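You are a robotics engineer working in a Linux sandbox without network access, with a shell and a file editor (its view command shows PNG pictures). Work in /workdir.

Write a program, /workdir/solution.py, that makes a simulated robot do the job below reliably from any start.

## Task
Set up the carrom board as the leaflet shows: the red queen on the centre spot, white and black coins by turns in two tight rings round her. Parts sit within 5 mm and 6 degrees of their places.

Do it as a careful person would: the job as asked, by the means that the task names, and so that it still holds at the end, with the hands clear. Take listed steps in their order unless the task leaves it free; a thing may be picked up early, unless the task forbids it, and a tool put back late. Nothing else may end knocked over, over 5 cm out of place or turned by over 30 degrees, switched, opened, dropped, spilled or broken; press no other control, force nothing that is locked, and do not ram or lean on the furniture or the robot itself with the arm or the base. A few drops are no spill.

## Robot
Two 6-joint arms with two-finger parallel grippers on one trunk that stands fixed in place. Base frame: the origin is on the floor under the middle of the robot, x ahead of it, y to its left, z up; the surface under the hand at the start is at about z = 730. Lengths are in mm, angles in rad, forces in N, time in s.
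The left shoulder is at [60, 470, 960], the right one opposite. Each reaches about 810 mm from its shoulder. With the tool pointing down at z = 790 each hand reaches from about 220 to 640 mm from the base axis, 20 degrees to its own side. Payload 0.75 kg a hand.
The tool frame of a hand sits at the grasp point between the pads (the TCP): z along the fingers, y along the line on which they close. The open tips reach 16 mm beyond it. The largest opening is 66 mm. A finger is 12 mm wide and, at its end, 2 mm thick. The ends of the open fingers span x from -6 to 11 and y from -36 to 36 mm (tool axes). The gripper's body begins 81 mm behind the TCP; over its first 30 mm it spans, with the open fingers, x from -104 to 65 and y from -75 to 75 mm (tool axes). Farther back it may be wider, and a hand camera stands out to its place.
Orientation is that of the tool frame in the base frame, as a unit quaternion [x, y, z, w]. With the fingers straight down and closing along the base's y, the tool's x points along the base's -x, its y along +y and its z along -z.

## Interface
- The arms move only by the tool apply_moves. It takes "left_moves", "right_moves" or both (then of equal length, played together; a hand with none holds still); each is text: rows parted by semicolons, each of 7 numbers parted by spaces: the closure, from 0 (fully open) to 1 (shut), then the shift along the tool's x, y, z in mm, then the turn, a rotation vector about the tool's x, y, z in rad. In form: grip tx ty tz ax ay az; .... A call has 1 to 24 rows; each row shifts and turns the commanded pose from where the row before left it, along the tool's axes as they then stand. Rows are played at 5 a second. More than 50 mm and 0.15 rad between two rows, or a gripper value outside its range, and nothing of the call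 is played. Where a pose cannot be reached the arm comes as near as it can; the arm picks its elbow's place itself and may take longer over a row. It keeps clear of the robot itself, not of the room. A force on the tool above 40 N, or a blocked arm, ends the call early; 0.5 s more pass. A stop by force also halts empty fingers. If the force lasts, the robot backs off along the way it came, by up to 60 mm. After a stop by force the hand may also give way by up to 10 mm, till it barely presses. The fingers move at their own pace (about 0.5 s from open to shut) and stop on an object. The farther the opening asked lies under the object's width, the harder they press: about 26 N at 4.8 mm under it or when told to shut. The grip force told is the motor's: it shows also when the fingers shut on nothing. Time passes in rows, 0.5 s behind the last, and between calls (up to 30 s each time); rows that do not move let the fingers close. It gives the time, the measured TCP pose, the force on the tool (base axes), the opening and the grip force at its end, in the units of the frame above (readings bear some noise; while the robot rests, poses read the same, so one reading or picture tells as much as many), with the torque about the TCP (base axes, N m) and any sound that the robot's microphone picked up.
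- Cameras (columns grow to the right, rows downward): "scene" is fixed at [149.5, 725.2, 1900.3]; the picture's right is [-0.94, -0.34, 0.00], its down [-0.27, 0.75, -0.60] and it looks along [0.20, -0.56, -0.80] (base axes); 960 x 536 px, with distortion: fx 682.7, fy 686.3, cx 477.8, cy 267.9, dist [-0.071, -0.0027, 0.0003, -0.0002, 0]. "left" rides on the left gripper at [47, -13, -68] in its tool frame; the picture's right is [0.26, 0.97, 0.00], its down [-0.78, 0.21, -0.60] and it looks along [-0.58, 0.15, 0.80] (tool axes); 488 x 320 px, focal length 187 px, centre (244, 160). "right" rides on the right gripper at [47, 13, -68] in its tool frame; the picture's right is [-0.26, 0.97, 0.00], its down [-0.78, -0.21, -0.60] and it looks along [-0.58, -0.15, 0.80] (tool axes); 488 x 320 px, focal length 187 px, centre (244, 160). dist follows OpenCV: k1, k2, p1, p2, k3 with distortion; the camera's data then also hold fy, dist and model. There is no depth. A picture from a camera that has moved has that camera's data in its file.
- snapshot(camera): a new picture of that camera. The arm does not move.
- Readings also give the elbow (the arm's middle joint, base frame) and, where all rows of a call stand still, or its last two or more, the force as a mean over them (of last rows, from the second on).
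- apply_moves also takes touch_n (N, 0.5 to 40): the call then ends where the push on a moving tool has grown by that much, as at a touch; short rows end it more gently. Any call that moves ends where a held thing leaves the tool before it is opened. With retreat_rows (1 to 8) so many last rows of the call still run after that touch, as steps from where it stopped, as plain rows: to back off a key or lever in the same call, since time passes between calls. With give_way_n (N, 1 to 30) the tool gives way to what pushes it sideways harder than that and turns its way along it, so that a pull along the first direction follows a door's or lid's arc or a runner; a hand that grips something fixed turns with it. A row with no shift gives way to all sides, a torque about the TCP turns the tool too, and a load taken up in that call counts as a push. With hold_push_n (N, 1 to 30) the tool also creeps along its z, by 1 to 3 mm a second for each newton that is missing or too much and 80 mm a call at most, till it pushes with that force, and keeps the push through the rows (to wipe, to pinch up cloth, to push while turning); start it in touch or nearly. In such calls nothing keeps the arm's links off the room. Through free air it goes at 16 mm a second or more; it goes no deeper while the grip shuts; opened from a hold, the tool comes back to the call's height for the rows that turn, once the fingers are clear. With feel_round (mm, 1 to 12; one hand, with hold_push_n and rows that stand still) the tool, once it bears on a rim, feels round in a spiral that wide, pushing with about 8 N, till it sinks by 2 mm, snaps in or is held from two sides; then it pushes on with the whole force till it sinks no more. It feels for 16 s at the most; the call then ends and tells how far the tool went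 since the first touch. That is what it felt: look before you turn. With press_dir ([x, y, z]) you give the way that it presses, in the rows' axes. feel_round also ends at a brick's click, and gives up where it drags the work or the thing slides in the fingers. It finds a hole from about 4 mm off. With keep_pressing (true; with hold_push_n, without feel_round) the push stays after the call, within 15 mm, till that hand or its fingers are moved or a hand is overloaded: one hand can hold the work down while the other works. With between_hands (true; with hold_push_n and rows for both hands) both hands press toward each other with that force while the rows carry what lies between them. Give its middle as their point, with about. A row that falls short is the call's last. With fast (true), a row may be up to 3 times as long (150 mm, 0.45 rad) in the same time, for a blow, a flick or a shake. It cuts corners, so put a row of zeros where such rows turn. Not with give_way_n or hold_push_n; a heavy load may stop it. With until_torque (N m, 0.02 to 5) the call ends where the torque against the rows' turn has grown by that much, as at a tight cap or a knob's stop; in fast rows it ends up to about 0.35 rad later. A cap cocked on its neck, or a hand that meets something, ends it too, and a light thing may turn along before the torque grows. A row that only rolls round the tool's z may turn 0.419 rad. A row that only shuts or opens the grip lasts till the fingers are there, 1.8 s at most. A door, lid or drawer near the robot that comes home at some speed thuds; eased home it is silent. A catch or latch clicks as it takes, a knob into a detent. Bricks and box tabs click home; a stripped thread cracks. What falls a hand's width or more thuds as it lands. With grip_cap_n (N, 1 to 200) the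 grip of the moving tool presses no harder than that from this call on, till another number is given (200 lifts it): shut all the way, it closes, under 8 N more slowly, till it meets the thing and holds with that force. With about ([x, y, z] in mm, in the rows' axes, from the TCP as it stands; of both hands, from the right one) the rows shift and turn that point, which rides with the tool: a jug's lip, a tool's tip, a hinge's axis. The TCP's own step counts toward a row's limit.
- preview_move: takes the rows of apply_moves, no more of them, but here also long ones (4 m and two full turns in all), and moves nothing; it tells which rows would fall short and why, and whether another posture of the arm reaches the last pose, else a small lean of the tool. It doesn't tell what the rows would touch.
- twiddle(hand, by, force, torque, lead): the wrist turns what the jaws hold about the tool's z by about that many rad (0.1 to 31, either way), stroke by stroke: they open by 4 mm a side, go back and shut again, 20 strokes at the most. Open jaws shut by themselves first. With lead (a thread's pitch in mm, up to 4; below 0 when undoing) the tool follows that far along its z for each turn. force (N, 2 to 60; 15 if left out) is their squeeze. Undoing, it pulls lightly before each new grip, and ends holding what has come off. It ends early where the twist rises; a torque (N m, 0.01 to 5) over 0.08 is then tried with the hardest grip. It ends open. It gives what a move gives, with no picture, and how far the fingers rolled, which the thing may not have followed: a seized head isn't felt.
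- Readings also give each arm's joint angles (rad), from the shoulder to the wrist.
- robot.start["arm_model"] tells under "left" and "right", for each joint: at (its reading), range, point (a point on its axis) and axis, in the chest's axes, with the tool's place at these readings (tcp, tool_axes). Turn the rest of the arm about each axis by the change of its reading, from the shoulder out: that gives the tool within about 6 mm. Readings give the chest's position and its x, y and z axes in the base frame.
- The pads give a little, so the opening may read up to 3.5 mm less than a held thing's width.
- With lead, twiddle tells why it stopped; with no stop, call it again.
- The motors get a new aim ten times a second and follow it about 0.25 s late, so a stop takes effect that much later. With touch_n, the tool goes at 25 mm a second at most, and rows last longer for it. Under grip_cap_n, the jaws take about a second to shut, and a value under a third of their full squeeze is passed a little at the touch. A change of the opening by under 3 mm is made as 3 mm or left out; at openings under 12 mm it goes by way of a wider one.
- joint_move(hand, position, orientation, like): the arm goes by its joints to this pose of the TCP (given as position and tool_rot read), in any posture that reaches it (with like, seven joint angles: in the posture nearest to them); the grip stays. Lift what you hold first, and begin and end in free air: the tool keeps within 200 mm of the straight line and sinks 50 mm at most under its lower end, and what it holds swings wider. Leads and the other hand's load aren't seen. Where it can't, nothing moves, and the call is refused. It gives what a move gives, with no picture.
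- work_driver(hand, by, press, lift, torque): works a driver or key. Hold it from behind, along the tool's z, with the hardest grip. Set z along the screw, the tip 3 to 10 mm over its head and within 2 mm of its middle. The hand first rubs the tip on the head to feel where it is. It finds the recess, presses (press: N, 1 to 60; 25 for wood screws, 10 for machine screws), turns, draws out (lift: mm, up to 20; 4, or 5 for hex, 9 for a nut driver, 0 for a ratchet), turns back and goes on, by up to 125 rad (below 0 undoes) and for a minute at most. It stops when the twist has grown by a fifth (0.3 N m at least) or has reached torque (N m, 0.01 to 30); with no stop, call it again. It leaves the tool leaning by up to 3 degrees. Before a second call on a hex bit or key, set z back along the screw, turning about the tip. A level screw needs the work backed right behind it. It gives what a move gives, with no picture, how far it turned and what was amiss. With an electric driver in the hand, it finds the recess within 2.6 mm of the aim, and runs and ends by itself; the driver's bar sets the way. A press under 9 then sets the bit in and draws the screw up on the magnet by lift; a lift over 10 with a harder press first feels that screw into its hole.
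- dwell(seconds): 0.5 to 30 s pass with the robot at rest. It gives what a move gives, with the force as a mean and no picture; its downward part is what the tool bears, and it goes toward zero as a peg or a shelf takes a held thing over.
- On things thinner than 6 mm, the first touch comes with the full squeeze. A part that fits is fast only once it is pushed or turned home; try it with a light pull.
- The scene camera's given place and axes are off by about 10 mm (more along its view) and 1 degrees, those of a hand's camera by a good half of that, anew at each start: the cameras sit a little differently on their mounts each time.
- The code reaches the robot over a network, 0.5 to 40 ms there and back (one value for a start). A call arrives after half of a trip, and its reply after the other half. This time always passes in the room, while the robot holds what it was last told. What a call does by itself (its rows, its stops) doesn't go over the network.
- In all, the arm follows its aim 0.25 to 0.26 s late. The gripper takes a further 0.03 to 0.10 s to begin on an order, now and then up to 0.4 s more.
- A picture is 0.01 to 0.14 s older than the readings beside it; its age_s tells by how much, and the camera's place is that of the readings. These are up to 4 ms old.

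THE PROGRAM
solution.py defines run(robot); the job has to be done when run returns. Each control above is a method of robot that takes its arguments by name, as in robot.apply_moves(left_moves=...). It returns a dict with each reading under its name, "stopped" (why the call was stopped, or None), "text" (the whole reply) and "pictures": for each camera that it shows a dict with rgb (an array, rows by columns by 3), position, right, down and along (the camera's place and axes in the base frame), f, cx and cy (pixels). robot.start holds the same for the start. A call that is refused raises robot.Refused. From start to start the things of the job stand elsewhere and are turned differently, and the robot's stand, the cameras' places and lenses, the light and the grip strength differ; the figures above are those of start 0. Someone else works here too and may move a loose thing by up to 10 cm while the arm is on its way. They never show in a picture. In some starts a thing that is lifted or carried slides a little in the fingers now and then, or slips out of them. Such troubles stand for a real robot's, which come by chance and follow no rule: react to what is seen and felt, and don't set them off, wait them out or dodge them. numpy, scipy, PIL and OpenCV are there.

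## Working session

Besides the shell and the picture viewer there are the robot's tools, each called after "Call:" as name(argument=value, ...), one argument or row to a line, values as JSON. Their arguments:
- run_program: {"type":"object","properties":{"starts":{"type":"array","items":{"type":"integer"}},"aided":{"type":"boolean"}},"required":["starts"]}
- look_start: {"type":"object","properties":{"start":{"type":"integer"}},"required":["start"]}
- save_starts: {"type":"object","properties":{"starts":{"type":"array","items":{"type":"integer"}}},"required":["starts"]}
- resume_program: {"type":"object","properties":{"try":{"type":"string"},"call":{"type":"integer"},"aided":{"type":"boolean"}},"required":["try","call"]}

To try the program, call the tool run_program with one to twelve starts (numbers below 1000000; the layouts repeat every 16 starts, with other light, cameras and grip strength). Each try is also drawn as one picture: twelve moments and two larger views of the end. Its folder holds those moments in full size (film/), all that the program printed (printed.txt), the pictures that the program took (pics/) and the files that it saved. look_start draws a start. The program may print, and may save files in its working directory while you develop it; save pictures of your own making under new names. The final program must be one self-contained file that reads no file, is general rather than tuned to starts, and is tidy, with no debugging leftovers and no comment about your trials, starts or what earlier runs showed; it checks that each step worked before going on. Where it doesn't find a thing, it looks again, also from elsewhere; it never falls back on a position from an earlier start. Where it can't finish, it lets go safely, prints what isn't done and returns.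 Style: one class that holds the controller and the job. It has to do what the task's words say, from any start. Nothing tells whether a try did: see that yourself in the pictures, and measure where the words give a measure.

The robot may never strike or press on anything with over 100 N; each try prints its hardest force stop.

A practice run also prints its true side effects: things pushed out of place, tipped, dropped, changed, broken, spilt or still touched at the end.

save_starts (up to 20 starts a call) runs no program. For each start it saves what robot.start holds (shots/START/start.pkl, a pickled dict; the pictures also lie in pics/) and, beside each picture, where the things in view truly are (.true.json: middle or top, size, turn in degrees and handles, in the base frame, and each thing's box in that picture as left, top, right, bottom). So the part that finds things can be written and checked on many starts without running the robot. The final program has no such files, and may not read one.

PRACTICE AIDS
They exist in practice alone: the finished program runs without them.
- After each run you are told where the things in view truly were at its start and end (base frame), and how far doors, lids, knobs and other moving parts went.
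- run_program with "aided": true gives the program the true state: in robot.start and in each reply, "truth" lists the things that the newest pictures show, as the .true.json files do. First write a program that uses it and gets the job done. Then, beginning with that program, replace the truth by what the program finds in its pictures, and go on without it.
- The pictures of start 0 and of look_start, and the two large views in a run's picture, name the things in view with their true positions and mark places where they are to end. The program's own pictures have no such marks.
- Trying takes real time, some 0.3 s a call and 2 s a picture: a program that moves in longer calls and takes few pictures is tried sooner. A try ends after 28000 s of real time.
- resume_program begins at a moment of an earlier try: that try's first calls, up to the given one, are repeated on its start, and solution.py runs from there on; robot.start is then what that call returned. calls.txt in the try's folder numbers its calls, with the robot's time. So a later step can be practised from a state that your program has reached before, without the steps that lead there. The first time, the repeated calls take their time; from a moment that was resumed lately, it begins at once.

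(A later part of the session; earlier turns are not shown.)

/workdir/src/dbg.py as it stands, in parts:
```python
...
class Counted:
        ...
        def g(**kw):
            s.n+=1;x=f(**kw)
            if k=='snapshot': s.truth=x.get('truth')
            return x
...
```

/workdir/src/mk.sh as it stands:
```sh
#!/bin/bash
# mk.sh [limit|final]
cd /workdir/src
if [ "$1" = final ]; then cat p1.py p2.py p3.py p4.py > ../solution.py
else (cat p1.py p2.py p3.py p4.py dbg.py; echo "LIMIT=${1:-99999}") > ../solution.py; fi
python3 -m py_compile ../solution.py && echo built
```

View /workdir/tmp/a.png

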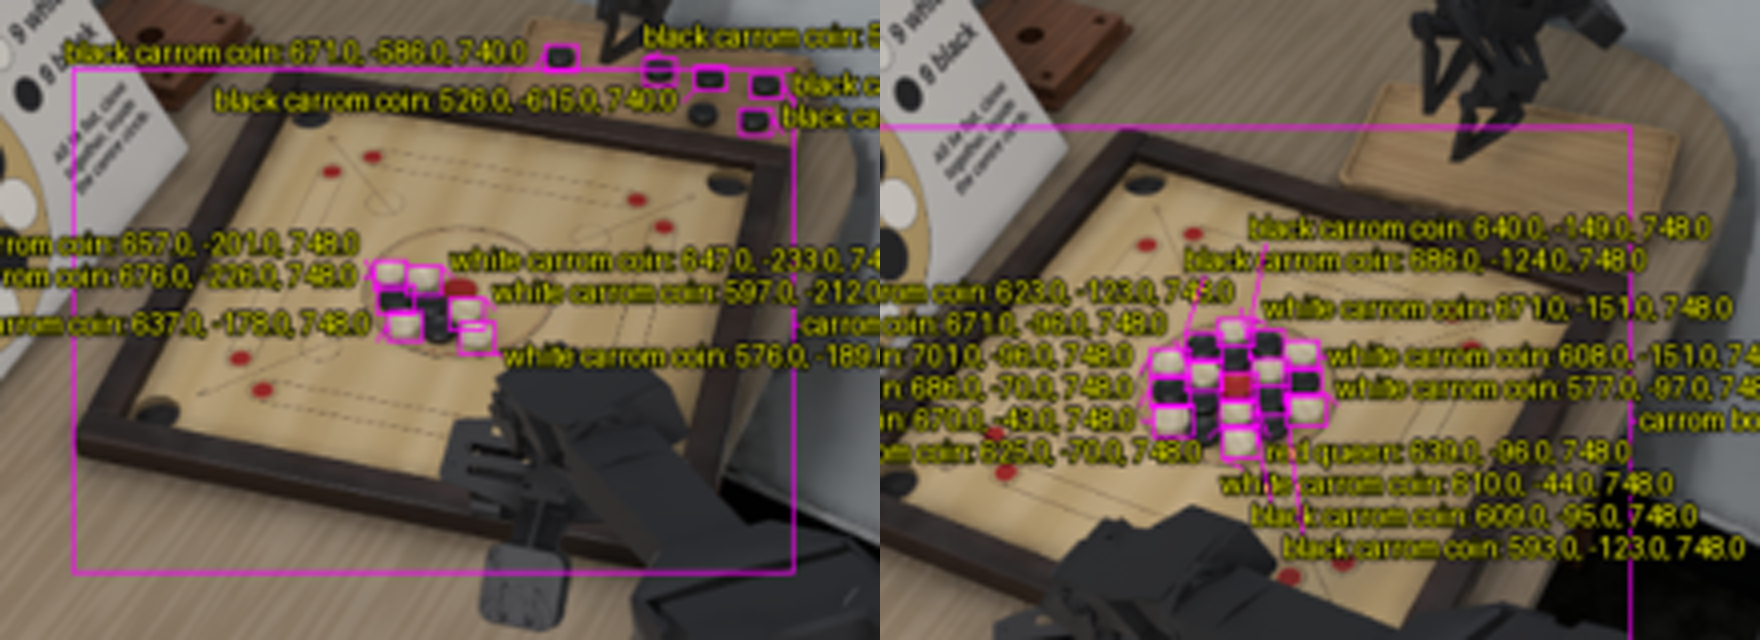

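```bash
cd /workdir; python3 - <<'E'
import cv2,numpy as np,glob
ims=[]
for s in range(112,128):
    f=glob.glob(f'shots/{s}/pics/*scene.png')[0]
    im=cv2.imread(f);g=im.astype(float)
    red=(g[...,2]>1.8*g[...,1])&(g[...,2]>1.8*g[...,0])&(g[...,2]>70)
    n,l,st,c=cv2.connectedComponentsWithStats(red.astype(np.uint8))
    k=[i for i in range(1,n) if c[i][1]<260 and 150<c[i][0]<400];k=max(k,key=lambda i:st[i,4])
    x,y=c[k].astype(int);p=cv2.copyMakeBorder(im,150,150,150,150,0)
    cr=cv2.resize(p[y+150-110:y+150+80,x+150-95:x+150+125],None,fx=2,fy=2,interpolation=cv2.INTER_CUBIC);cv2.putText(cr,str(s%16),(5,25),0,0.8,(0,255,255),2);ims.append(cr)
cv2.imwrite('tmp/a.png',np.vstack([np.hstack(ims[i:i+4]) for i in range(0,16,4)]))
E
```

```text
(no output)
```

View /workdir/tmp/a.png

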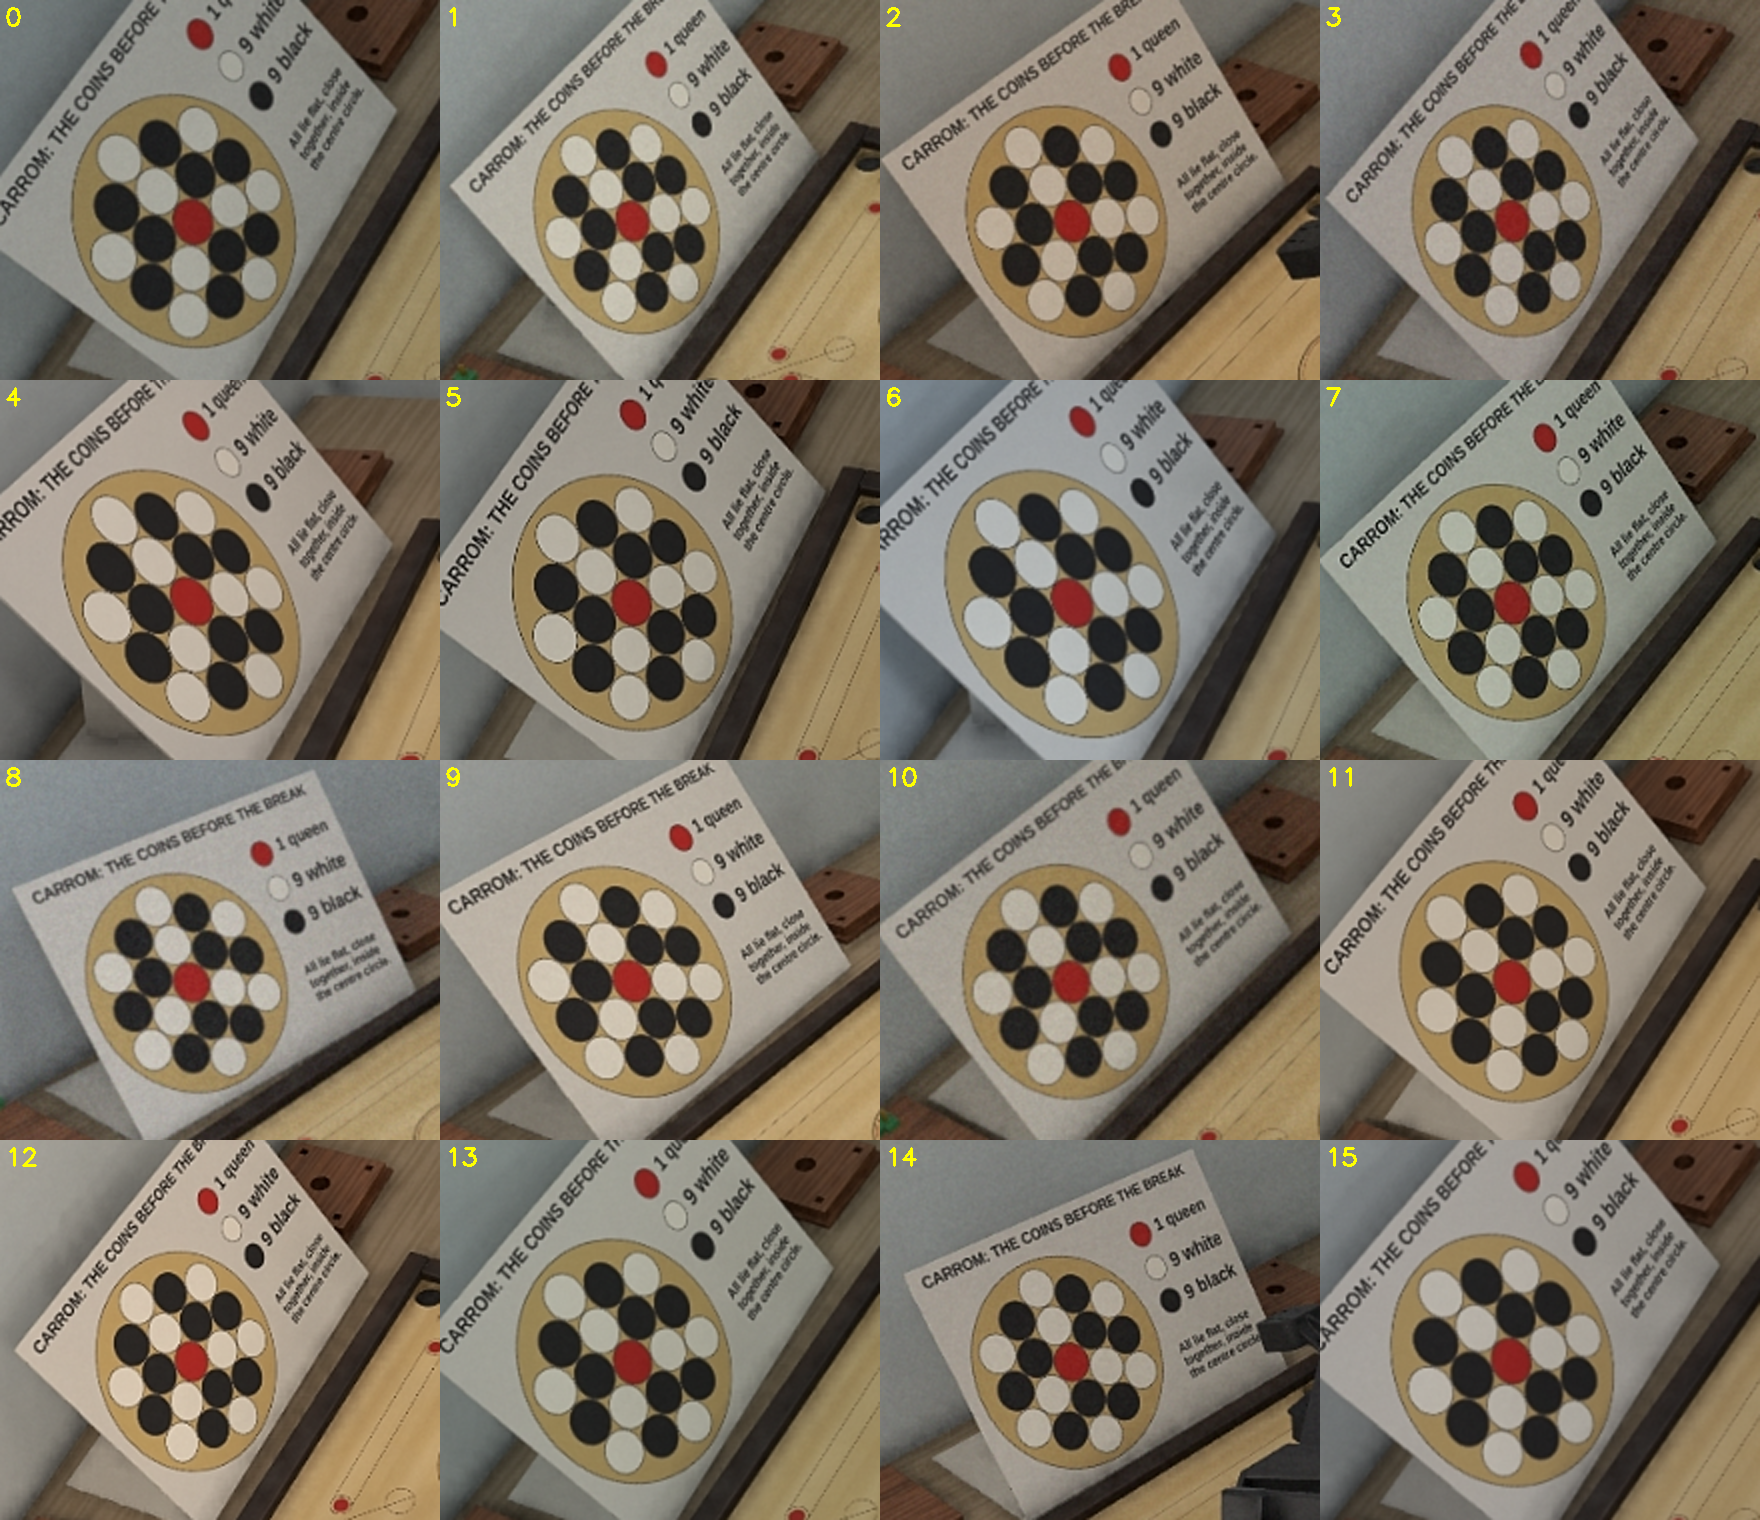

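```bash
cd /workdir/src; ./mk.sh 2500
```

```text
built
```

Call:
run_program(
  starts=[208,209,210,211,212,213,215,216,219,220,222,223],
)

```text
start 208: the program ran to its end; ended at 896 s after 693 calls; force stops 0; side effects: none; picture: runs/035_start208/film.png
truly, at the start (base frame, mm): carrom board middle [539.0, -110.0, 744.0], turned -90.0 degrees; red queen middle [526.0, 281.0, 740.0], turned -3.0 degrees; white carrom coin middle [322.0, 228.0, 740.0], turned -3.0 degrees; white carrom coin middle [372.0, 230.0, 740.0], turned -3.0 degrees; white carrom coin middle [425.0, 226.0, 740.0], turned -3.0 degrees; white carrom coin middle [472.0, 226.0, 740.0], turned -3.0 degrees; white carrom coin middle [526.0, 220.0, 740.0], turned -3.0 degrees; white carrom coin middle [326.0, 289.0, 740.0], turned -3.0 degrees; white carrom coin middle [378.0, 287.0, 740.0], turned -3.0 degrees; white carrom coin middle [426.0, 283.0, 740.0], turned -3.0 degrees; white carrom coin middle [477.0, 283.0, 740.0], turned -3.0 degrees; black carrom coin middle [331.0, -532.0, 740.0], turned 6.0 degrees; black carrom coin middle [384.0, -524.0, 740.0], turned 6.0 degrees; black carrom coin middle [434.0, -518.0, 740.0], turned 6.0 degrees; black carrom coin middle [482.0, -511.0, 740.0], turned 6.0 degrees; black carrom coin middle [531.0, -507.0, 740.0], turned 6.0 degrees
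truly, at the end (base frame, mm): carrom board middle [540.0, -109.0, 744.0], turned -90.0 degrees; red queen middle [541.0, -111.0, 748.0], turned -44.0 degrees; white carrom coin middle [510.0, -164.0, 748.0], turned -9.0 degrees; white carrom coin middle [479.0, -109.0, 748.0], turned -20.0 degrees; white carrom coin middle [572.0, -109.0, 748.0], turned -22.0 degrees; white carrom coin middle [509.0, -56.0, 748.0], turned -42.0 degrees; white carrom coin middle [572.0, -56.0, 748.0], turned -44.0 degrees; white carrom coin middle [572.0, -163.0, 748.0], turned -11.0 degrees; white carrom coin middle [525.0, -135.0, 748.0], turned -15.0 degrees; white carrom coin middle [524.0, -82.0, 748.0], turned -43.0 degrees; white carrom coin middle [602.0, -109.0, 748.0], turned -40.0 degrees; black carrom coin middle [543.0, -162.0, 748.0], turned 2.0 degrees; black carrom coin middle [494.0, -82.0, 748.0], turned 23.0 degrees; black carrom coin middle [556.0, -82.0, 748.0], turned 31.0 degrees; black carrom coin middle [587.0, -82.0, 748.0], turned 30.0 degrees; black carrom coin middle [494.0, -136.0, 748.0], turned 31.0 degrees
Beginning anew: a black coin is no longer where it was seen.
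The board is set up; no coin is more than 2.4 mm off.
calls 693 real 570 err w0.9 b0.1 b1.4 b1.5 w0.8 w0.1 w0.9 w0.9 r1.7 b1.4 b0.7 b0.3 b2.4 w0.8 w0.9 w1.0 b1.1 b2.4 w0.8 | search52 search54 recover152 3

start 209: the program ran to its end; ended at 904 s after 689 calls; force stops 0; side effects: none; picture: runs/035_start209/film.png
truly, at the start (base frame, mm): carrom board middle [538.0, -97.0, 744.0], turned -90.0 degrees; red queen middle [538.0, 304.0, 740.0], turned -8.0 degrees; white carrom coin middle [330.0, 268.0, 740.0], turned -8.0 degrees; white carrom coin middle [381.0, 265.0, 740.0], turned -8.0 degrees; white carrom coin middle [433.0, 257.0, 740.0], turned -8.0 degrees; white carrom coin middle [480.0, 253.0, 740.0], turned -8.0 degrees; white carrom coin middle [533.0, 243.0, 740.0], turned -8.0 degrees; white carrom coin middle [339.0, 328.0, 740.0], turned -8.0 degrees; white carrom coin middle [391.0, 322.0, 740.0], turned -8.0 degrees; white carrom coin middle [438.0, 314.0, 740.0], turned -8.0 degrees; white carrom coin middle [490.0, 310.0, 740.0], turned -8.0 degrees; black carrom coin middle [326.0, -494.0, 740.0], turned -5.0 degrees; black carrom coin middle [380.0, -496.0, 740.0], turned -5.0 degrees; black carrom coin middle [430.0, -499.0, 740.0], turned -5.0 degrees; black carrom coin middle [528.0, -507.0, 740.0], turned -5.0 degrees; black carrom coin middle [334.0, -436.0, 740.0], turned -5.0 degrees
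truly, at the end (base frame, mm): carrom board middle [539.0, -96.0, 744.0], turned -90.0 degrees; red queen middle [539.0, -94.0, 748.0], turned -45.0 degrees; white carrom coin middle [570.0, -149.0, 748.0], turned -11.0 degrees; white carrom coin middle [523.0, -123.0, 748.0], turned -28.0 degrees; white carrom coin middle [524.0, -68.0, 748.0], turned -30.0 degrees; white carrom coin middle [508.0, -149.0, 748.0], turned -37.0 degrees; white carrom coin middle [570.0, -42.0, 748.0], turned -42.0 degrees; white carrom coin middle [478.0, -96.0, 748.0], turned -21.0 degrees; white carrom coin middle [570.0, -96.0, 748.0], turned -25.0 degrees; white carrom coin middle [508.0, -43.0, 748.0], turned -39.0 degrees; white carrom coin middle [600.0, -95.0, 748.0], turned -45.0 degrees; black carrom coin middle [493.0, -122.0, 748.0], turned -7.0 degrees; black carrom coin middle [555.0, -123.0, 748.0], turned 4.0 degrees; black carrom coin middle [492.0, -70.0, 748.0], turned 8.0 degrees; black carrom coin middle [555.0, -69.0, 748.0], turned 17.0 degrees; black carrom coin middle [586.0, -68.0, 748.0], turned 25.0 degrees
Beginning anew: a white coin is no longer where it was seen.
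The board is set up; no coin is more than 2.1 mm off.
calls 689 real 590 err w0.4 b1.0 b0.3 b0.8 w1.6 w0.9 w0.5 w1.4 r2.1 b0.5 b0.8 b0.4 b0.6 w0.7 w0.6 w0.3 b0.5 b1.0 w0.4 | search52 search54 recover289 3

start 210: the program ran to its end; ended at 887 s after 681 calls; force stops 0; side effects: none; picture: runs/035_start210/film.png
truly, at the start (base frame, mm): carrom board middle [538.0, -147.0, 744.0], turned -90.0 degrees; red queen middle [546.0, 232.0, 740.0], turned -2.0 degrees; white carrom coin middle [344.0, 175.0, 740.0], turned -2.0 degrees; white carrom coin middle [394.0, 178.0, 740.0], turned -2.0 degrees; white carrom coin middle [447.0, 175.0, 740.0], turned -2.0 degrees; white carrom coin middle [494.0, 175.0, 740.0], turned -2.0 degrees; white carrom coin middle [547.0, 171.0, 740.0], turned -2.0 degrees; white carrom coin middle [346.0, 237.0, 740.0], turned -2.0 degrees; white carrom coin middle [398.0, 235.0, 740.0], turned -2.0 degrees; white carrom coin middle [446.0, 232.0, 740.0], turned -2.0 degrees; white carrom coin middle [498.0, 233.0, 740.0], turned -2.0 degrees; black carrom coin middle [328.0, -538.0, 740.0], turned 1.0 degrees; black carrom coin middle [383.0, -535.0, 740.0], turned 1.0 degrees; black carrom coin middle [433.0, -534.0, 740.0], turned 1.0 degrees; black carrom coin middle [481.0, -531.0, 740.0], turned 1.0 degrees; black carrom coin middle [530.0, -532.0, 740.0], turned 1.0 degrees
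truly, at the end (base frame, mm): carrom board middle [540.0, -145.0, 744.0], turned -90.0 degrees; red queen middle [540.0, -146.0, 748.0], turned -43.0 degrees; white carrom coin middle [510.0, -198.0, 748.0], turned -6.0 degrees; white carrom coin middle [480.0, -145.0, 748.0], turned -15.0 degrees; white carrom coin middle [571.0, -146.0, 748.0], turned -22.0 degrees; white carrom coin middle [508.0, -91.0, 748.0], turned -46.0 degrees; white carrom coin middle [571.0, -92.0, 748.0], turned -39.0 degrees; white carrom coin middle [571.0, -199.0, 748.0], turned -7.0 degrees; white carrom coin middle [525.0, -172.0, 748.0], turned -19.0 degrees; white carrom coin middle [525.0, -118.0, 748.0], turned -43.0 degrees; white carrom coin middle [601.0, -146.0, 748.0], turned -39.0 degrees; black carrom coin middle [494.0, -171.0, 748.0], turned 6.0 degrees; black carrom coin middle [494.0, -118.0, 748.0], turned 16.0 degrees; black carrom coin middle [555.0, -118.0, 748.0], turned 22.0 degrees; black carrom coin middle [540.0, -198.0, 748.0], turned 29.0 degrees; black carrom coin middle [587.0, -118.0, 748.0], turned 33.0 degrees
Beginning anew: a black coin is no longer where it was seen.
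The board is set up; no coin is more than 1.4 mm off.
calls 681 real 576 err w0.3 b0.4 b0.7 b0.7 w0.6 w1.4 w0.7 w0.3 r0.5 b0.5 b0.6 b0.2 b0.7 w0.3 w0.9 w0.7 b1.2 b0.8 w1.0 | search52 search54 recover122 3

start 211: the program ran to its end; ended at 895 s after 709 calls; force stops 1, the hardest at 40 N; side effects: none; picture: runs/035_start211/film.png
truly, at the start (base frame, mm): carrom board middle [538.0, -97.0, 744.0], turned -90.0 degrees; red queen middle [550.0, 295.0, 740.0], turned -3.0 degrees; white carrom coin middle [345.0, 243.0, 740.0], turned -3.0 degrees; white carrom coin middle [396.0, 244.0, 740.0], turned -3.0 degrees; white carrom coin middle [449.0, 240.0, 740.0], turned -3.0 degrees; white carrom coin middle [496.0, 240.0, 740.0], turned -3.0 degrees; white carrom coin middle [549.0, 234.0, 740.0], turned -3.0 degrees; white carrom coin middle [350.0, 304.0, 740.0], turned -3.0 degrees; white carrom coin middle [402.0, 301.0, 740.0], turned -3.0 degrees; white carrom coin middle [450.0, 297.0, 740.0], turned -3.0 degrees; white carrom coin middle [501.0, 297.0, 740.0], turned -3.0 degrees; black carrom coin middle [327.0, -482.0, 740.0], turned -1.0 degrees; black carrom coin middle [381.0, -481.0, 740.0], turned -1.0 degrees; black carrom coin middle [431.0, -481.0, 740.0], turned -1.0 degrees; black carrom coin middle [479.0, -480.0, 740.0], turned -1.0 degrees; black carrom coin middle [529.0, -483.0, 740.0], turned -1.0 degrees
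truly, at the end (base frame, mm): carrom board middle [539.0, -97.0, 744.0], turned -90.0 degrees; red queen middle [540.0, -97.0, 748.0], turned -43.0 degrees; white carrom coin middle [525.0, -123.0, 748.0], turned -7.0 degrees; white carrom coin middle [523.0, -70.0, 748.0], turned -21.0 degrees; white carrom coin middle [508.0, -44.0, 748.0], turned -29.0 degrees; white carrom coin middle [601.0, -98.0, 748.0], turned -47.0 degrees; white carrom coin middle [569.0, -44.0, 748.0], turned -42.0 degrees; white carrom coin middle [507.0, -151.0, 748.0], turned -13.0 degrees; white carrom coin middle [570.0, -150.0, 748.0], turned -23.0 degrees; white carrom coin middle [570.0, -98.0, 748.0], turned -44.0 degrees; white carrom coin middle [477.0, -96.0, 748.0], turned -38.0 degrees; black carrom coin middle [555.0, -124.0, 748.0], turned -6.0 degrees; black carrom coin middle [508.0, -97.0, 748.0], turned 8.0 degrees; black carrom coin middle [492.0, -71.0, 748.0], turned 7.0 degrees; black carrom coin middle [554.0, -71.0, 748.0], turned 22.0 degrees; black carrom coin middle [586.0, -70.0, 748.0], turned 22.0 degrees
Beginning anew: the right arm: stopped in row 1 (right hand): the force on the tool passed its limit at 40 N (the readings are from after the stop); the commanded pose is now the measured one.
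The board is set up; no coin is more than 1.7 mm off.
calls 709 real 591 err w0.5 b1.3 b1.2 b0.3 w1.2 w0.5 w0.9 w0.8 r1.0 b0.7 b0.6 b0.5 b1.0 w1.7 w0.8 w0.2 b1.2 b0.4 w1.2 | search52 search56 recover633 3

start 212: the program ran to its end; ended at 906 s after 715 calls; force stops 0; side effects: none; picture: runs/035_start212/film.png
truly, at the start (base frame, mm): carrom board middle [538.0, -97.0, 744.0], turned -90.0 degrees; red queen middle [530.0, 299.0, 740.0], turned -5.0 degrees; white carrom coin middle [324.0, 254.0, 740.0], turned -5.0 degrees; white carrom coin middle [374.0, 254.0, 740.0], turned -5.0 degrees; white carrom coin middle [427.0, 248.0, 740.0], turned -5.0 degrees; white carrom coin middle [474.0, 246.0, 740.0], turned -5.0 degrees; white carrom coin middle [527.0, 238.0, 740.0], turned -5.0 degrees; white carrom coin middle [330.0, 315.0, 740.0], turned -5.0 degrees; white carrom coin middle [382.0, 311.0, 740.0], turned -5.0 degrees; white carrom coin middle [430.0, 305.0, 740.0], turned -5.0 degrees; white carrom coin middle [481.0, 303.0, 740.0], turned -5.0 degrees; black carrom coin middle [341.0, -538.0, 740.0], turned 9.0 degrees; black carrom coin middle [395.0, -528.0, 740.0], turned 9.0 degrees; black carrom coin middle [444.0, -520.0, 740.0], turned 9.0 degrees; black carrom coin middle [491.0, -510.0, 740.0], turned 9.0 degrees; black carrom coin middle [336.0, -480.0, 740.0], turned 9.0 degrees
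truly, at the end (base frame, mm): carrom board middle [539.0, -96.0, 744.0], turned -90.0 degrees; red queen middle [539.0, -96.0, 748.0], turned -42.0 degrees; white carrom coin middle [510.0, -149.0, 748.0], turned -3.0 degrees; white carrom coin middle [478.0, -96.0, 748.0], turned -12.0 degrees; white carrom coin middle [570.0, -95.0, 748.0], turned -37.0 degrees; white carrom coin middle [509.0, -43.0, 748.0], turned -42.0 degrees; white carrom coin middle [571.0, -43.0, 748.0], turned -40.0 degrees; white carrom coin middle [570.0, -150.0, 748.0], turned -14.0 degrees; white carrom coin middle [523.0, -121.0, 748.0], turned -24.0 degrees; white carrom coin middle [524.0, -69.0, 748.0], turned -37.0 degrees; white carrom coin middle [600.0, -95.0, 748.0], turned -37.0 degrees; black carrom coin middle [540.0, -149.0, 748.0], turned 14.0 degrees; black carrom coin middle [556.0, -122.0, 748.0], turned 25.0 degrees; black carrom coin middle [539.0, -41.0, 748.0], turned 36.0 degrees; black carrom coin middle [509.0, -95.0, 748.0], turned 38.0 degrees; black carrom coin middle [492.0, -70.0, 748.0], turned 37.0 degrees
Beginning anew: a white coin is no longer where it was seen.
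The board is set up; no coin is more than 1.8 mm off.
calls 715 real 591 err w0.9 b0.7 b0.9 b0.6 w1.0 w0.6 w0.6 w0.8 r0.4 b1.2 b0.6 b1.5 b1.8 w1.8 w0.5 w0.6 b1.5 b0.4 w1.0 | search52 search58 recover254 search664 search710 5

start 213: the program ran to its end; ended at 951 s after 770 calls; force stops 0; side effects: none; picture: runs/035_start213/film.png
truly, at the start (base frame, mm): carrom board middle [540.0, -89.0, 744.0], turned -89.0 degrees; red queen middle [559.0, 295.0, 740.0], turned -5.0 degrees; white carrom coin middle [353.0, 250.0, 740.0], turned -5.0 degrees; white carrom coin middle [403.0, 249.0, 740.0], turned -5.0 degrees; white carrom coin middle [456.0, 244.0, 740.0], turned -5.0 degrees; white carrom coin middle [503.0, 242.0, 740.0], turned -5.0 degrees; white carrom coin middle [556.0, 234.0, 740.0], turned -5.0 degrees; white carrom coin middle [359.0, 311.0, 740.0], turned -5.0 degrees; white carrom coin middle [411.0, 306.0, 740.0], turned -5.0 degrees; white carrom coin middle [459.0, 301.0, 740.0], turned -5.0 degrees; white carrom coin middle [510.0, 300.0, 740.0], turned -5.0 degrees; black carrom coin middle [324.0, -482.0, 740.0], turned -2.0 degrees; black carrom coin middle [379.0, -481.0, 740.0], turned -2.0 degrees; black carrom coin middle [429.0, -482.0, 740.0], turned -2.0 degrees; black carrom coin middle [477.0, -481.0, 740.0], turned -2.0 degrees; black carrom coin middle [526.0, -485.0, 740.0], turned -2.0 degrees
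truly, at the end (base frame, mm): carrom board middle [541.0, -89.0, 744.0], turned -89.0 degrees; red queen middle [541.0, -89.0, 748.0], turned -48.0 degrees; white carrom coin middle [511.0, -143.0, 748.0], turned -11.0 degrees; white carrom coin middle [480.0, -91.0, 748.0], turned -15.0 degrees; white carrom coin middle [525.0, -63.0, 748.0], turned -37.0 degrees; white carrom coin middle [510.0, -35.0, 748.0], turned -43.0 degrees; white carrom coin middle [572.0, -35.0, 748.0], turned -41.0 degrees; white carrom coin middle [574.0, -143.0, 748.0], turned -22.0 degrees; white carrom coin middle [527.0, -116.0, 748.0], turned -29.0 degrees; white carrom coin middle [572.0, -88.0, 748.0], turned -38.0 degrees; white carrom coin middle [603.0, -88.0, 748.0], turned -43.0 degrees; black carrom coin middle [542.0, -141.0, 748.0], turned -4.0 degrees; black carrom coin middle [588.0, -115.0, 748.0], turned 7.0 degrees; black carrom coin middle [495.0, -118.0, 748.0], turned 12.0 degrees; black carrom coin middle [510.0, -89.0, 748.0], turned 21.0 degrees; black carrom coin middle [587.0, -61.0, 748.0], turned 23.0 degrees
Beginning anew: a black coin is no longer where it was seen.
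The board is set up; no coin is more than 2.3 mm off.
calls 770 real 628 err w1.1 b0.8 b0.6 b1.4 w0.9 w1.9 w0.3 w0.8 r0.5 b0.8 b1.3 b0.1 b2.3 w0.9 w0.8 w1.8 b2.2 b1.2 w0.4 | search52 search56 recover424 search671 search673 search675 drag679 drag713 8

start 215: the program ran to its end; ended at 858 s after 676 calls; force stops 0; side effects: none; picture: runs/035_start215/film.png
truly, at the start (base frame, mm): carrom board middle [538.0, -97.0, 744.0], turned -90.0 degrees; red queen middle [544.0, 307.0, 740.0], turned 2.0 degrees; white carrom coin middle [346.0, 236.0, 740.0], turned 2.0 degrees; white carrom coin middle [396.0, 242.0, 740.0], turned 2.0 degrees; white carrom coin middle [449.0, 243.0, 740.0], turned 2.0 degrees; white carrom coin middle [496.0, 247.0, 740.0], turned 2.0 degrees; white carrom coin middle [550.0, 246.0, 740.0], turned 2.0 degrees; white carrom coin middle [344.0, 297.0, 740.0], turned 2.0 degrees; white carrom coin middle [396.0, 299.0, 740.0], turned 2.0 degrees; white carrom coin middle [444.0, 300.0, 740.0], turned 2.0 degrees; white carrom coin middle [496.0, 305.0, 740.0], turned 2.0 degrees; black carrom coin middle [351.0, -490.0, 740.0], turned -1.0 degrees; black carrom coin middle [405.0, -488.0, 740.0], turned -1.0 degrees; black carrom coin middle [455.0, -489.0, 740.0], turned -1.0 degrees; black carrom coin middle [504.0, -487.0, 740.0], turned -1.0 degrees; black carrom coin middle [553.0, -490.0, 740.0], turned -1.0 degrees
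truly, at the end (base frame, mm): carrom board middle [538.0, -96.0, 744.0], turned -90.0 degrees; red queen middle [539.0, -96.0, 748.0], turned -41.0 degrees; white carrom coin middle [508.0, -151.0, 748.0], turned -6.0 degrees; white carrom coin middle [524.0, -123.0, 748.0], turned -9.0 degrees; white carrom coin middle [569.0, -96.0, 748.0], turned -22.0 degrees; white carrom coin middle [599.0, -96.0, 748.0], turned -40.0 degrees; white carrom coin middle [569.0, -44.0, 748.0], turned -38.0 degrees; white carrom coin middle [569.0, -150.0, 748.0], turned -9.0 degrees; white carrom coin middle [477.0, -96.0, 748.0], turned -20.0 degrees; white carrom coin middle [524.0, -70.0, 748.0], turned -23.0 degrees; white carrom coin middle [508.0, -43.0, 748.0], turned -30.0 degrees; black carrom coin middle [493.0, -123.0, 748.0], turned 3.0 degrees; black carrom coin middle [508.0, -97.0, 748.0], turned 10.0 degrees; black carrom coin middle [586.0, -122.0, 748.0], turned 11.0 degrees; black carrom coin middle [554.0, -69.0, 748.0], turned 17.0 degrees; black carrom coin middle [585.0, -69.0, 748.0], turned 31.0 degrees
The board is set up; no coin is more than 1.5 mm off.
calls 676 real 564 err w0.4 b0.3 b0.5 b0.5 w0.9 w0.7 w0.4 w0.5 r0.7 b1.4 b1.5 b0.4 b0.7 w1.2 w1.3 w0.8 b1.1 b0.5 w1.1 | search52 search54 2

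start 216: the program ran to its end; ended at 865 s after 694 calls; force stops 0; side effects: none; picture: runs/035_start216/film.png
truly, at the start (base frame, mm): carrom board middle [588.0, -147.0, 744.0], turned -90.0 degrees; red queen middle [594.0, 253.0, 740.0], turned -6.0 degrees; white carrom coin middle [388.0, 210.0, 740.0], turned -6.0 degrees; white carrom coin middle [438.0, 209.0, 740.0], turned -6.0 degrees; white carrom coin middle [491.0, 203.0, 740.0], turned -6.0 degrees; white carrom coin middle [538.0, 201.0, 740.0], turned -6.0 degrees; white carrom coin middle [591.0, 192.0, 740.0], turned -6.0 degrees; white carrom coin middle [395.0, 271.0, 740.0], turned -6.0 degrees; white carrom coin middle [446.0, 266.0, 740.0], turned -6.0 degrees; white carrom coin middle [494.0, 260.0, 740.0], turned -6.0 degrees; white carrom coin middle [546.0, 258.0, 740.0], turned -6.0 degrees; black carrom coin middle [373.0, -541.0, 740.0], turned 2.0 degrees; black carrom coin middle [428.0, -537.0, 740.0], turned 2.0 degrees; black carrom coin middle [478.0, -535.0, 740.0], turned 2.0 degrees; black carrom coin middle [526.0, -531.0, 740.0], turned 2.0 degrees; black carrom coin middle [575.0, -531.0, 740.0], turned 2.0 degrees
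truly, at the end (base frame, mm): carrom board middle [590.0, -146.0, 744.0], turned -90.0 degrees; red queen middle [590.0, -146.0, 748.0], turned -40.0 degrees; white carrom coin middle [621.0, -199.0, 748.0], turned -9.0 degrees; white carrom coin middle [573.0, -173.0, 748.0], turned -21.0 degrees; white carrom coin middle [621.0, -146.0, 748.0], turned -24.0 degrees; white carrom coin middle [651.0, -146.0, 748.0], turned -38.0 degrees; white carrom coin middle [621.0, -91.0, 748.0], turned -45.0 degrees; white carrom coin middle [529.0, -145.0, 748.0], turned -14.0 degrees; white carrom coin middle [574.0, -120.0, 748.0], turned -24.0 degrees; white carrom coin middle [559.0, -93.0, 748.0], turned -23.0 degrees; white carrom coin middle [559.0, -200.0, 748.0], turned -38.0 degrees; black carrom coin middle [589.0, -198.0, 748.0], turned 19.0 degrees; black carrom coin middle [559.0, -146.0, 748.0], turned 22.0 degrees; black carrom coin middle [636.0, -172.0, 748.0], turned 30.0 degrees; black carrom coin middle [590.0, -93.0, 748.0], turned 37.0 degrees; black carrom coin middle [636.0, -119.0, 748.0], turned 36.0 degrees
The board is set up; no coin is more than 2.5 mm off.
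calls 694 real 565 err w2.5 b0.5 b0.7 b0.6 w0.3 w0.5 w0.2 w0.6 r0.3 b0.3 b0.8 b0.3 b0.6 w1.5 w1.0 w0.8 b1.0 b1.0 w0.7 | search52 search54 2

start 219: the program ran to its end; ended at 1213 s after 911 calls; force stops 0; side effects: none; picture: runs/035_start219/film.png
truly, at the start (base frame, mm): carrom board middle [538.0, -147.0, 744.0], turned -90.0 degrees; red queen middle [532.0, 255.0, 740.0], turned -8.0 degrees; white carrom coin middle [324.0, 219.0, 740.0], turned -8.0 degrees; white carrom coin middle [374.0, 217.0, 740.0], turned -8.0 degrees; white carrom coin middle [427.0, 208.0, 740.0], turned -8.0 degrees; white carrom coin middle [474.0, 204.0, 740.0], turned -8.0 degrees; white carrom coin middle [527.0, 194.0, 740.0], turned -8.0 degrees; white carrom coin middle [333.0, 280.0, 740.0], turned -8.0 degrees; white carrom coin middle [385.0, 273.0, 740.0], turned -8.0 degrees; white carrom coin middle [432.0, 266.0, 740.0], turned -8.0 degrees; white carrom coin middle [484.0, 262.0, 740.0], turned -8.0 degrees; black carrom coin middle [339.0, -553.0, 740.0], turned 1.0 degrees; black carrom coin middle [394.0, -550.0, 740.0], turned 1.0 degrees; black carrom coin middle [444.0, -549.0, 740.0], turned 1.0 degrees; black carrom coin middle [492.0, -546.0, 740.0], turned 1.0 degrees; black carrom coin middle [541.0, -547.0, 740.0], turned 1.0 degrees
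truly, at the end (base frame, mm): carrom board middle [538.0, -147.0, 744.0], turned -90.0 degrees; red queen middle [538.0, -147.0, 748.0], turned -39.0 degrees; white carrom coin middle [570.0, -201.0, 748.0], turned -12.0 degrees; white carrom coin middle [523.0, -173.0, 748.0], turned -21.0 degrees; white carrom coin middle [507.0, -201.0, 748.0], turned -24.0 degrees; white carrom coin middle [507.0, -94.0, 748.0], turned -47.0 degrees; white carrom coin middle [569.0, -94.0, 748.0], turned -43.0 degrees; white carrom coin middle [477.0, -147.0, 748.0], turned -13.0 degrees; white carrom coin middle [525.0, -120.0, 748.0], turned -25.0 degrees; white carrom coin middle [571.0, -147.0, 748.0], turned -47.0 degrees; white carrom coin middle [601.0, -147.0, 748.0], turned -41.0 degrees; black carrom coin middle [538.0, -201.0, 748.0], turned 20.0 degrees; black carrom coin middle [491.0, -121.0, 748.0], turned 24.0 degrees; black carrom coin middle [494.0, -174.0, 748.0], turned 30.0 degrees; black carrom coin middle [539.0, -94.0, 748.0], turned 25.0 degrees; black carrom coin middle [585.0, -120.0, 748.0], turned 37.0 degrees
Beginning anew: a black coin is no longer where it was seen.
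Beginning anew: the fingers missed a black coin.
Beginning anew: a black coin is no longer where it was seen.
Beginning anew: the right arm: a move fell short.
Beginning anew: the right arm: a move fell short.
Beginning anew: a black coin is no longer where it was seen.
Beginning anew: the right arm: a move fell short.
Beginning anew: the right arm: a move fell short.
Beginning anew: the right arm: a move fell short.
Beginning anew: the right arm: a move fell short.
Beginning anew: the right arm: a move fell short.
Beginning anew: the right arm: a move fell short.
Beginning anew: the right arm: a move fell short.
Beginning anew: the right arm: a move fell short.
Beginning anew: the right arm: a move fell short.
Beginning anew: the right arm: a move fell short.
Beginning anew: the right arm: a move fell short.
Beginning anew: the right arm: a move fell short.
The board is set up; no coin is more than 1.5 mm off.
calls 911 real 784 err w0.3 b0.8 b1.5 b0.7 w0.8 w0.5 w1.4 w1.5 r0.8 b0.8 b1.0 b0.4 b0.6 w0.7 w0.3 w1.4 b1.4 b0.8 w0.8 | search52 search54 search466 recover616 search621 recover659 recover666 search671 recover674 search680 recover683 search689 recover697 search702 38

start 220: the program ran to its end; ended at 901 s after 690 calls; force stops 0; side effects: none; picture: runs/035_start220/film.png
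truly, at the start (base frame, mm): carrom board middle [539.0, -98.0, 744.0], turned -92.0 degrees; red queen middle [556.0, 312.0, 740.0], turned -4.0 degrees; white carrom coin middle [351.0, 262.0, 740.0], turned -4.0 degrees; white carrom coin middle [401.0, 263.0, 740.0], turned -4.0 degrees; white carrom coin middle [454.0, 258.0, 740.0], turned -4.0 degrees; white carrom coin middle [501.0, 257.0, 740.0], turned -4.0 degrees; white carrom coin middle [554.0, 251.0, 740.0], turned -4.0 degrees; white carrom coin middle [356.0, 324.0, 740.0], turned -4.0 degrees; white carrom coin middle [408.0, 320.0, 740.0], turned -4.0 degrees; white carrom coin middle [456.0, 316.0, 740.0], turned -4.0 degrees; white carrom coin middle [507.0, 315.0, 740.0], turned -4.0 degrees; black carrom coin middle [353.0, -524.0, 740.0], turned 4.0 degrees; black carrom coin middle [407.0, -518.0, 740.0], turned 4.0 degrees; black carrom coin middle [457.0, -514.0, 740.0], turned 4.0 degrees; black carrom coin middle [505.0, -508.0, 740.0], turned 4.0 degrees; black carrom coin middle [554.0, -507.0, 740.0], turned 4.0 degrees
truly, at the end (base frame, mm): carrom board middle [542.0, -95.0, 744.0], turned -92.0 degrees; red queen middle [543.0, -95.0, 748.0], turned -48.0 degrees; white carrom coin middle [571.0, -150.0, 748.0], turned -12.0 degrees; white carrom coin middle [525.0, -122.0, 748.0], turned -10.0 degrees; white carrom coin middle [572.0, -97.0, 748.0], turned -28.0 degrees; white carrom coin middle [513.0, -41.0, 748.0], turned -45.0 degrees; white carrom coin middle [574.0, -43.0, 748.0], turned -46.0 degrees; white carrom coin middle [481.0, -94.0, 748.0], turned -18.0 degrees; white carrom coin middle [509.0, -148.0, 748.0], turned -27.0 degrees; white carrom coin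 middle [527.0, -68.0, 748.0], turned -39.0 degrees; white carrom coin middle [604.0, -98.0, 748.0], turned -43.0 degrees; black carrom coin middle [540.0, -150.0, 748.0], turned 13.0 degrees; black carrom coin middle [495.0, -121.0, 748.0], turned 22.0 degrees; black carrom coin middle [556.0, -123.0, 748.0], turned 19.0 degrees; black carrom coin middle [589.0, -69.0, 748.0], turned 22.0 degrees; black carrom coin middle [511.0, -95.0, 748.0], turned 31.0 degrees
The board is set up; no coin is more than 1.3 mm off.
calls 690 real 592 err w0.7 b1.3 b1.1 b0.5 w0.6 w0.7 w0.6 w1.1 r0.5 b0.7 b0.7 b1.1 b0.7 w0.9 w0.7 w0.4 b0.3 b1.2 w0.9 | search52 search56 2

start 222: the program ran to its end; ended at 880 s after 674 calls; force stops 0; side effects: none; picture: runs/035_start222/film.png
truly, at the start (base frame, mm): carrom board middle [538.0, -97.0, 744.0], turned -90.0 degrees; red queen middle [535.0, 307.0, 740.0], turned -7.0 degrees; white carrom coin middle [328.0, 270.0, 740.0], turned -7.0 degrees; white carrom coin middle [378.0, 268.0, 740.0], turned -7.0 degrees; white carrom coin middle [430.0, 260.0, 740.0], turned -7.0 degrees; white carrom coin middle [478.0, 256.0, 740.0], turned -7.0 degrees; white carrom coin middle [530.0, 247.0, 740.0], turned -7.0 degrees; white carrom coin middle [336.0, 331.0, 740.0], turned -7.0 degrees; white carrom coin middle [388.0, 324.0, 740.0], turned -7.0 degrees; white carrom coin middle [436.0, 317.0, 740.0], turned -7.0 degrees; white carrom coin middle [487.0, 314.0, 740.0], turned -7.0 degrees; black carrom coin middle [323.0, -498.0, 740.0], turned -1.0 degrees; black carrom coin middle [377.0, -496.0, 740.0], turned -1.0 degrees; black carrom coin middle [427.0, -497.0, 740.0], turned -1.0 degrees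; black carrom coin middle [475.0, -495.0, 740.0], turned -1.0 degrees; black carrom coin middle [525.0, -498.0, 740.0], turned -1.0 degrees
truly, at the end (base frame, mm): carrom board middle [539.0, -96.0, 744.0], turned -90.0 degrees; red queen middle [540.0, -95.0, 748.0], turned -46.0 degrees; white carrom coin middle [570.0, -148.0, 748.0], turned -9.0 degrees; white carrom coin middle [524.0, -122.0, 748.0], turned -22.0 degrees; white carrom coin middle [570.0, -95.0, 748.0], turned -35.0 degrees; white carrom coin middle [600.0, -96.0, 748.0], turned -44.0 degrees; white carrom coin middle [570.0, -43.0, 748.0], turned -44.0 degrees; white carrom coin middle [478.0, -95.0, 748.0], turned -21.0 degrees; white carrom coin middle [525.0, -68.0, 748.0], turned -22.0 degrees; white carrom coin middle [509.0, -43.0, 748.0], turned -40.0 degrees; white carrom coin middle [508.0, -149.0, 748.0], turned -44.0 degrees; black carrom coin middle [540.0, -150.0, 748.0], turned -10.0 degrees; black carrom coin middle [554.0, -123.0, 748.0], turned 6.0 degrees; black carrom coin middle [539.0, -42.0, 748.0], turned 10.0 degrees; black carrom coin middle [510.0, -95.0, 748.0], turned 21.0 degrees; black carrom coin middle [493.0, -69.0, 748.0], turned 24.0 degrees
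The board is set up; no coin is more than 2.0 mm off.
calls 674 real 582 err w0.3 b0.6 b0.9 b0.4 w0.6 w0.2 w1.2 w1.0 r0.9 b1.1 b0.9 b1.1 b0.9 w0.4 w1.0 w0.9 b2.0 b0.6 w0.8 | search52 search56 2

start 223: the program ran to its end; ended at 892 s after 699 calls; force stops 0; side effects: none; picture: runs/035_start223/film.png
truly, at the start (base frame, mm): carrom board middle [540.0, -90.0, 744.0], turned -91.0 degrees; red queen middle [537.0, 311.0, 740.0], turned -2.0 degrees; white carrom coin middle [335.0, 254.0, 740.0], turned -2.0 degrees; white carrom coin middle [385.0, 256.0, 740.0], turned -2.0 degrees; white carrom coin middle [438.0, 254.0, 740.0], turned -2.0 degrees; white carrom coin middle [485.0, 255.0, 740.0], turned -2.0 degrees; white carrom coin middle [538.0, 250.0, 740.0], turned -2.0 degrees; white carrom coin middle [337.0, 315.0, 740.0], turned -2.0 degrees; white carrom coin middle [389.0, 314.0, 740.0], turned -2.0 degrees; white carrom coin middle [437.0, 311.0, 740.0], turned -2.0 degrees; white carrom coin middle [488.0, 312.0, 740.0], turned -2.0 degrees; black carrom coin middle [339.0, -485.0, 740.0], turned -1.0 degrees; black carrom coin middle [393.0, -484.0, 740.0], turned -1.0 degrees; black carrom coin middle [443.0, -484.0, 740.0], turned -1.0 degrees; black carrom coin middle [491.0, -482.0, 740.0], turned -1.0 degrees; black carrom coin middle [540.0, -484.0, 740.0], turned -1.0 degrees
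truly, at the end (base frame, mm): carrom board middle [541.0, -88.0, 744.0], turned -91.0 degrees; red queen middle [541.0, -86.0, 748.0], turned -41.0 degrees; white carrom coin middle [570.0, -143.0, 748.0], turned -7.0 degrees; white carrom coin middle [524.0, -114.0, 748.0], turned -22.0 degrees; white carrom coin middle [512.0, -34.0, 748.0], turned -26.0 degrees; white carrom coin middle [602.0, -89.0, 748.0], turned -43.0 degrees; white carrom coin middle [573.0, -35.0, 748.0], turned -40.0 degrees; white carrom coin middle [479.0, -86.0, 748.0], turned -8.0 degrees; white carrom coin middle [527.0, -60.0, 748.0], turned -23.0 degrees; white carrom coin middle [573.0, -89.0, 748.0], turned -40.0 degrees; white carrom coin middle [509.0, -140.0, 748.0], turned -41.0 degrees; black carrom coin middle [494.0, -112.0, 748.0], turned 5.0 degrees; black carrom coin middle [511.0, -86.0, 748.0], turned 6.0 degrees; black carrom coin middle [586.0, -116.0, 748.0], turned 11.0 degrees; black carrom coin middle [543.0, -34.0, 748.0], turned 21.0 degrees; black carrom coin middle [589.0, -62.0, 748.0], turned 23.0 degrees
The board is set up; no coin is more than 1.9 mm off.
calls 699 real 572 err w1.0 b1.1 b0.8 b0.8 w0.1 w0.4 w1.1 w1.2 r1.6 b1.0 b1.2 b1.9 b0.1 w0.8 w1.3 w0.5 b1.2 b0.4 w0.6 | search52 search54 2
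```

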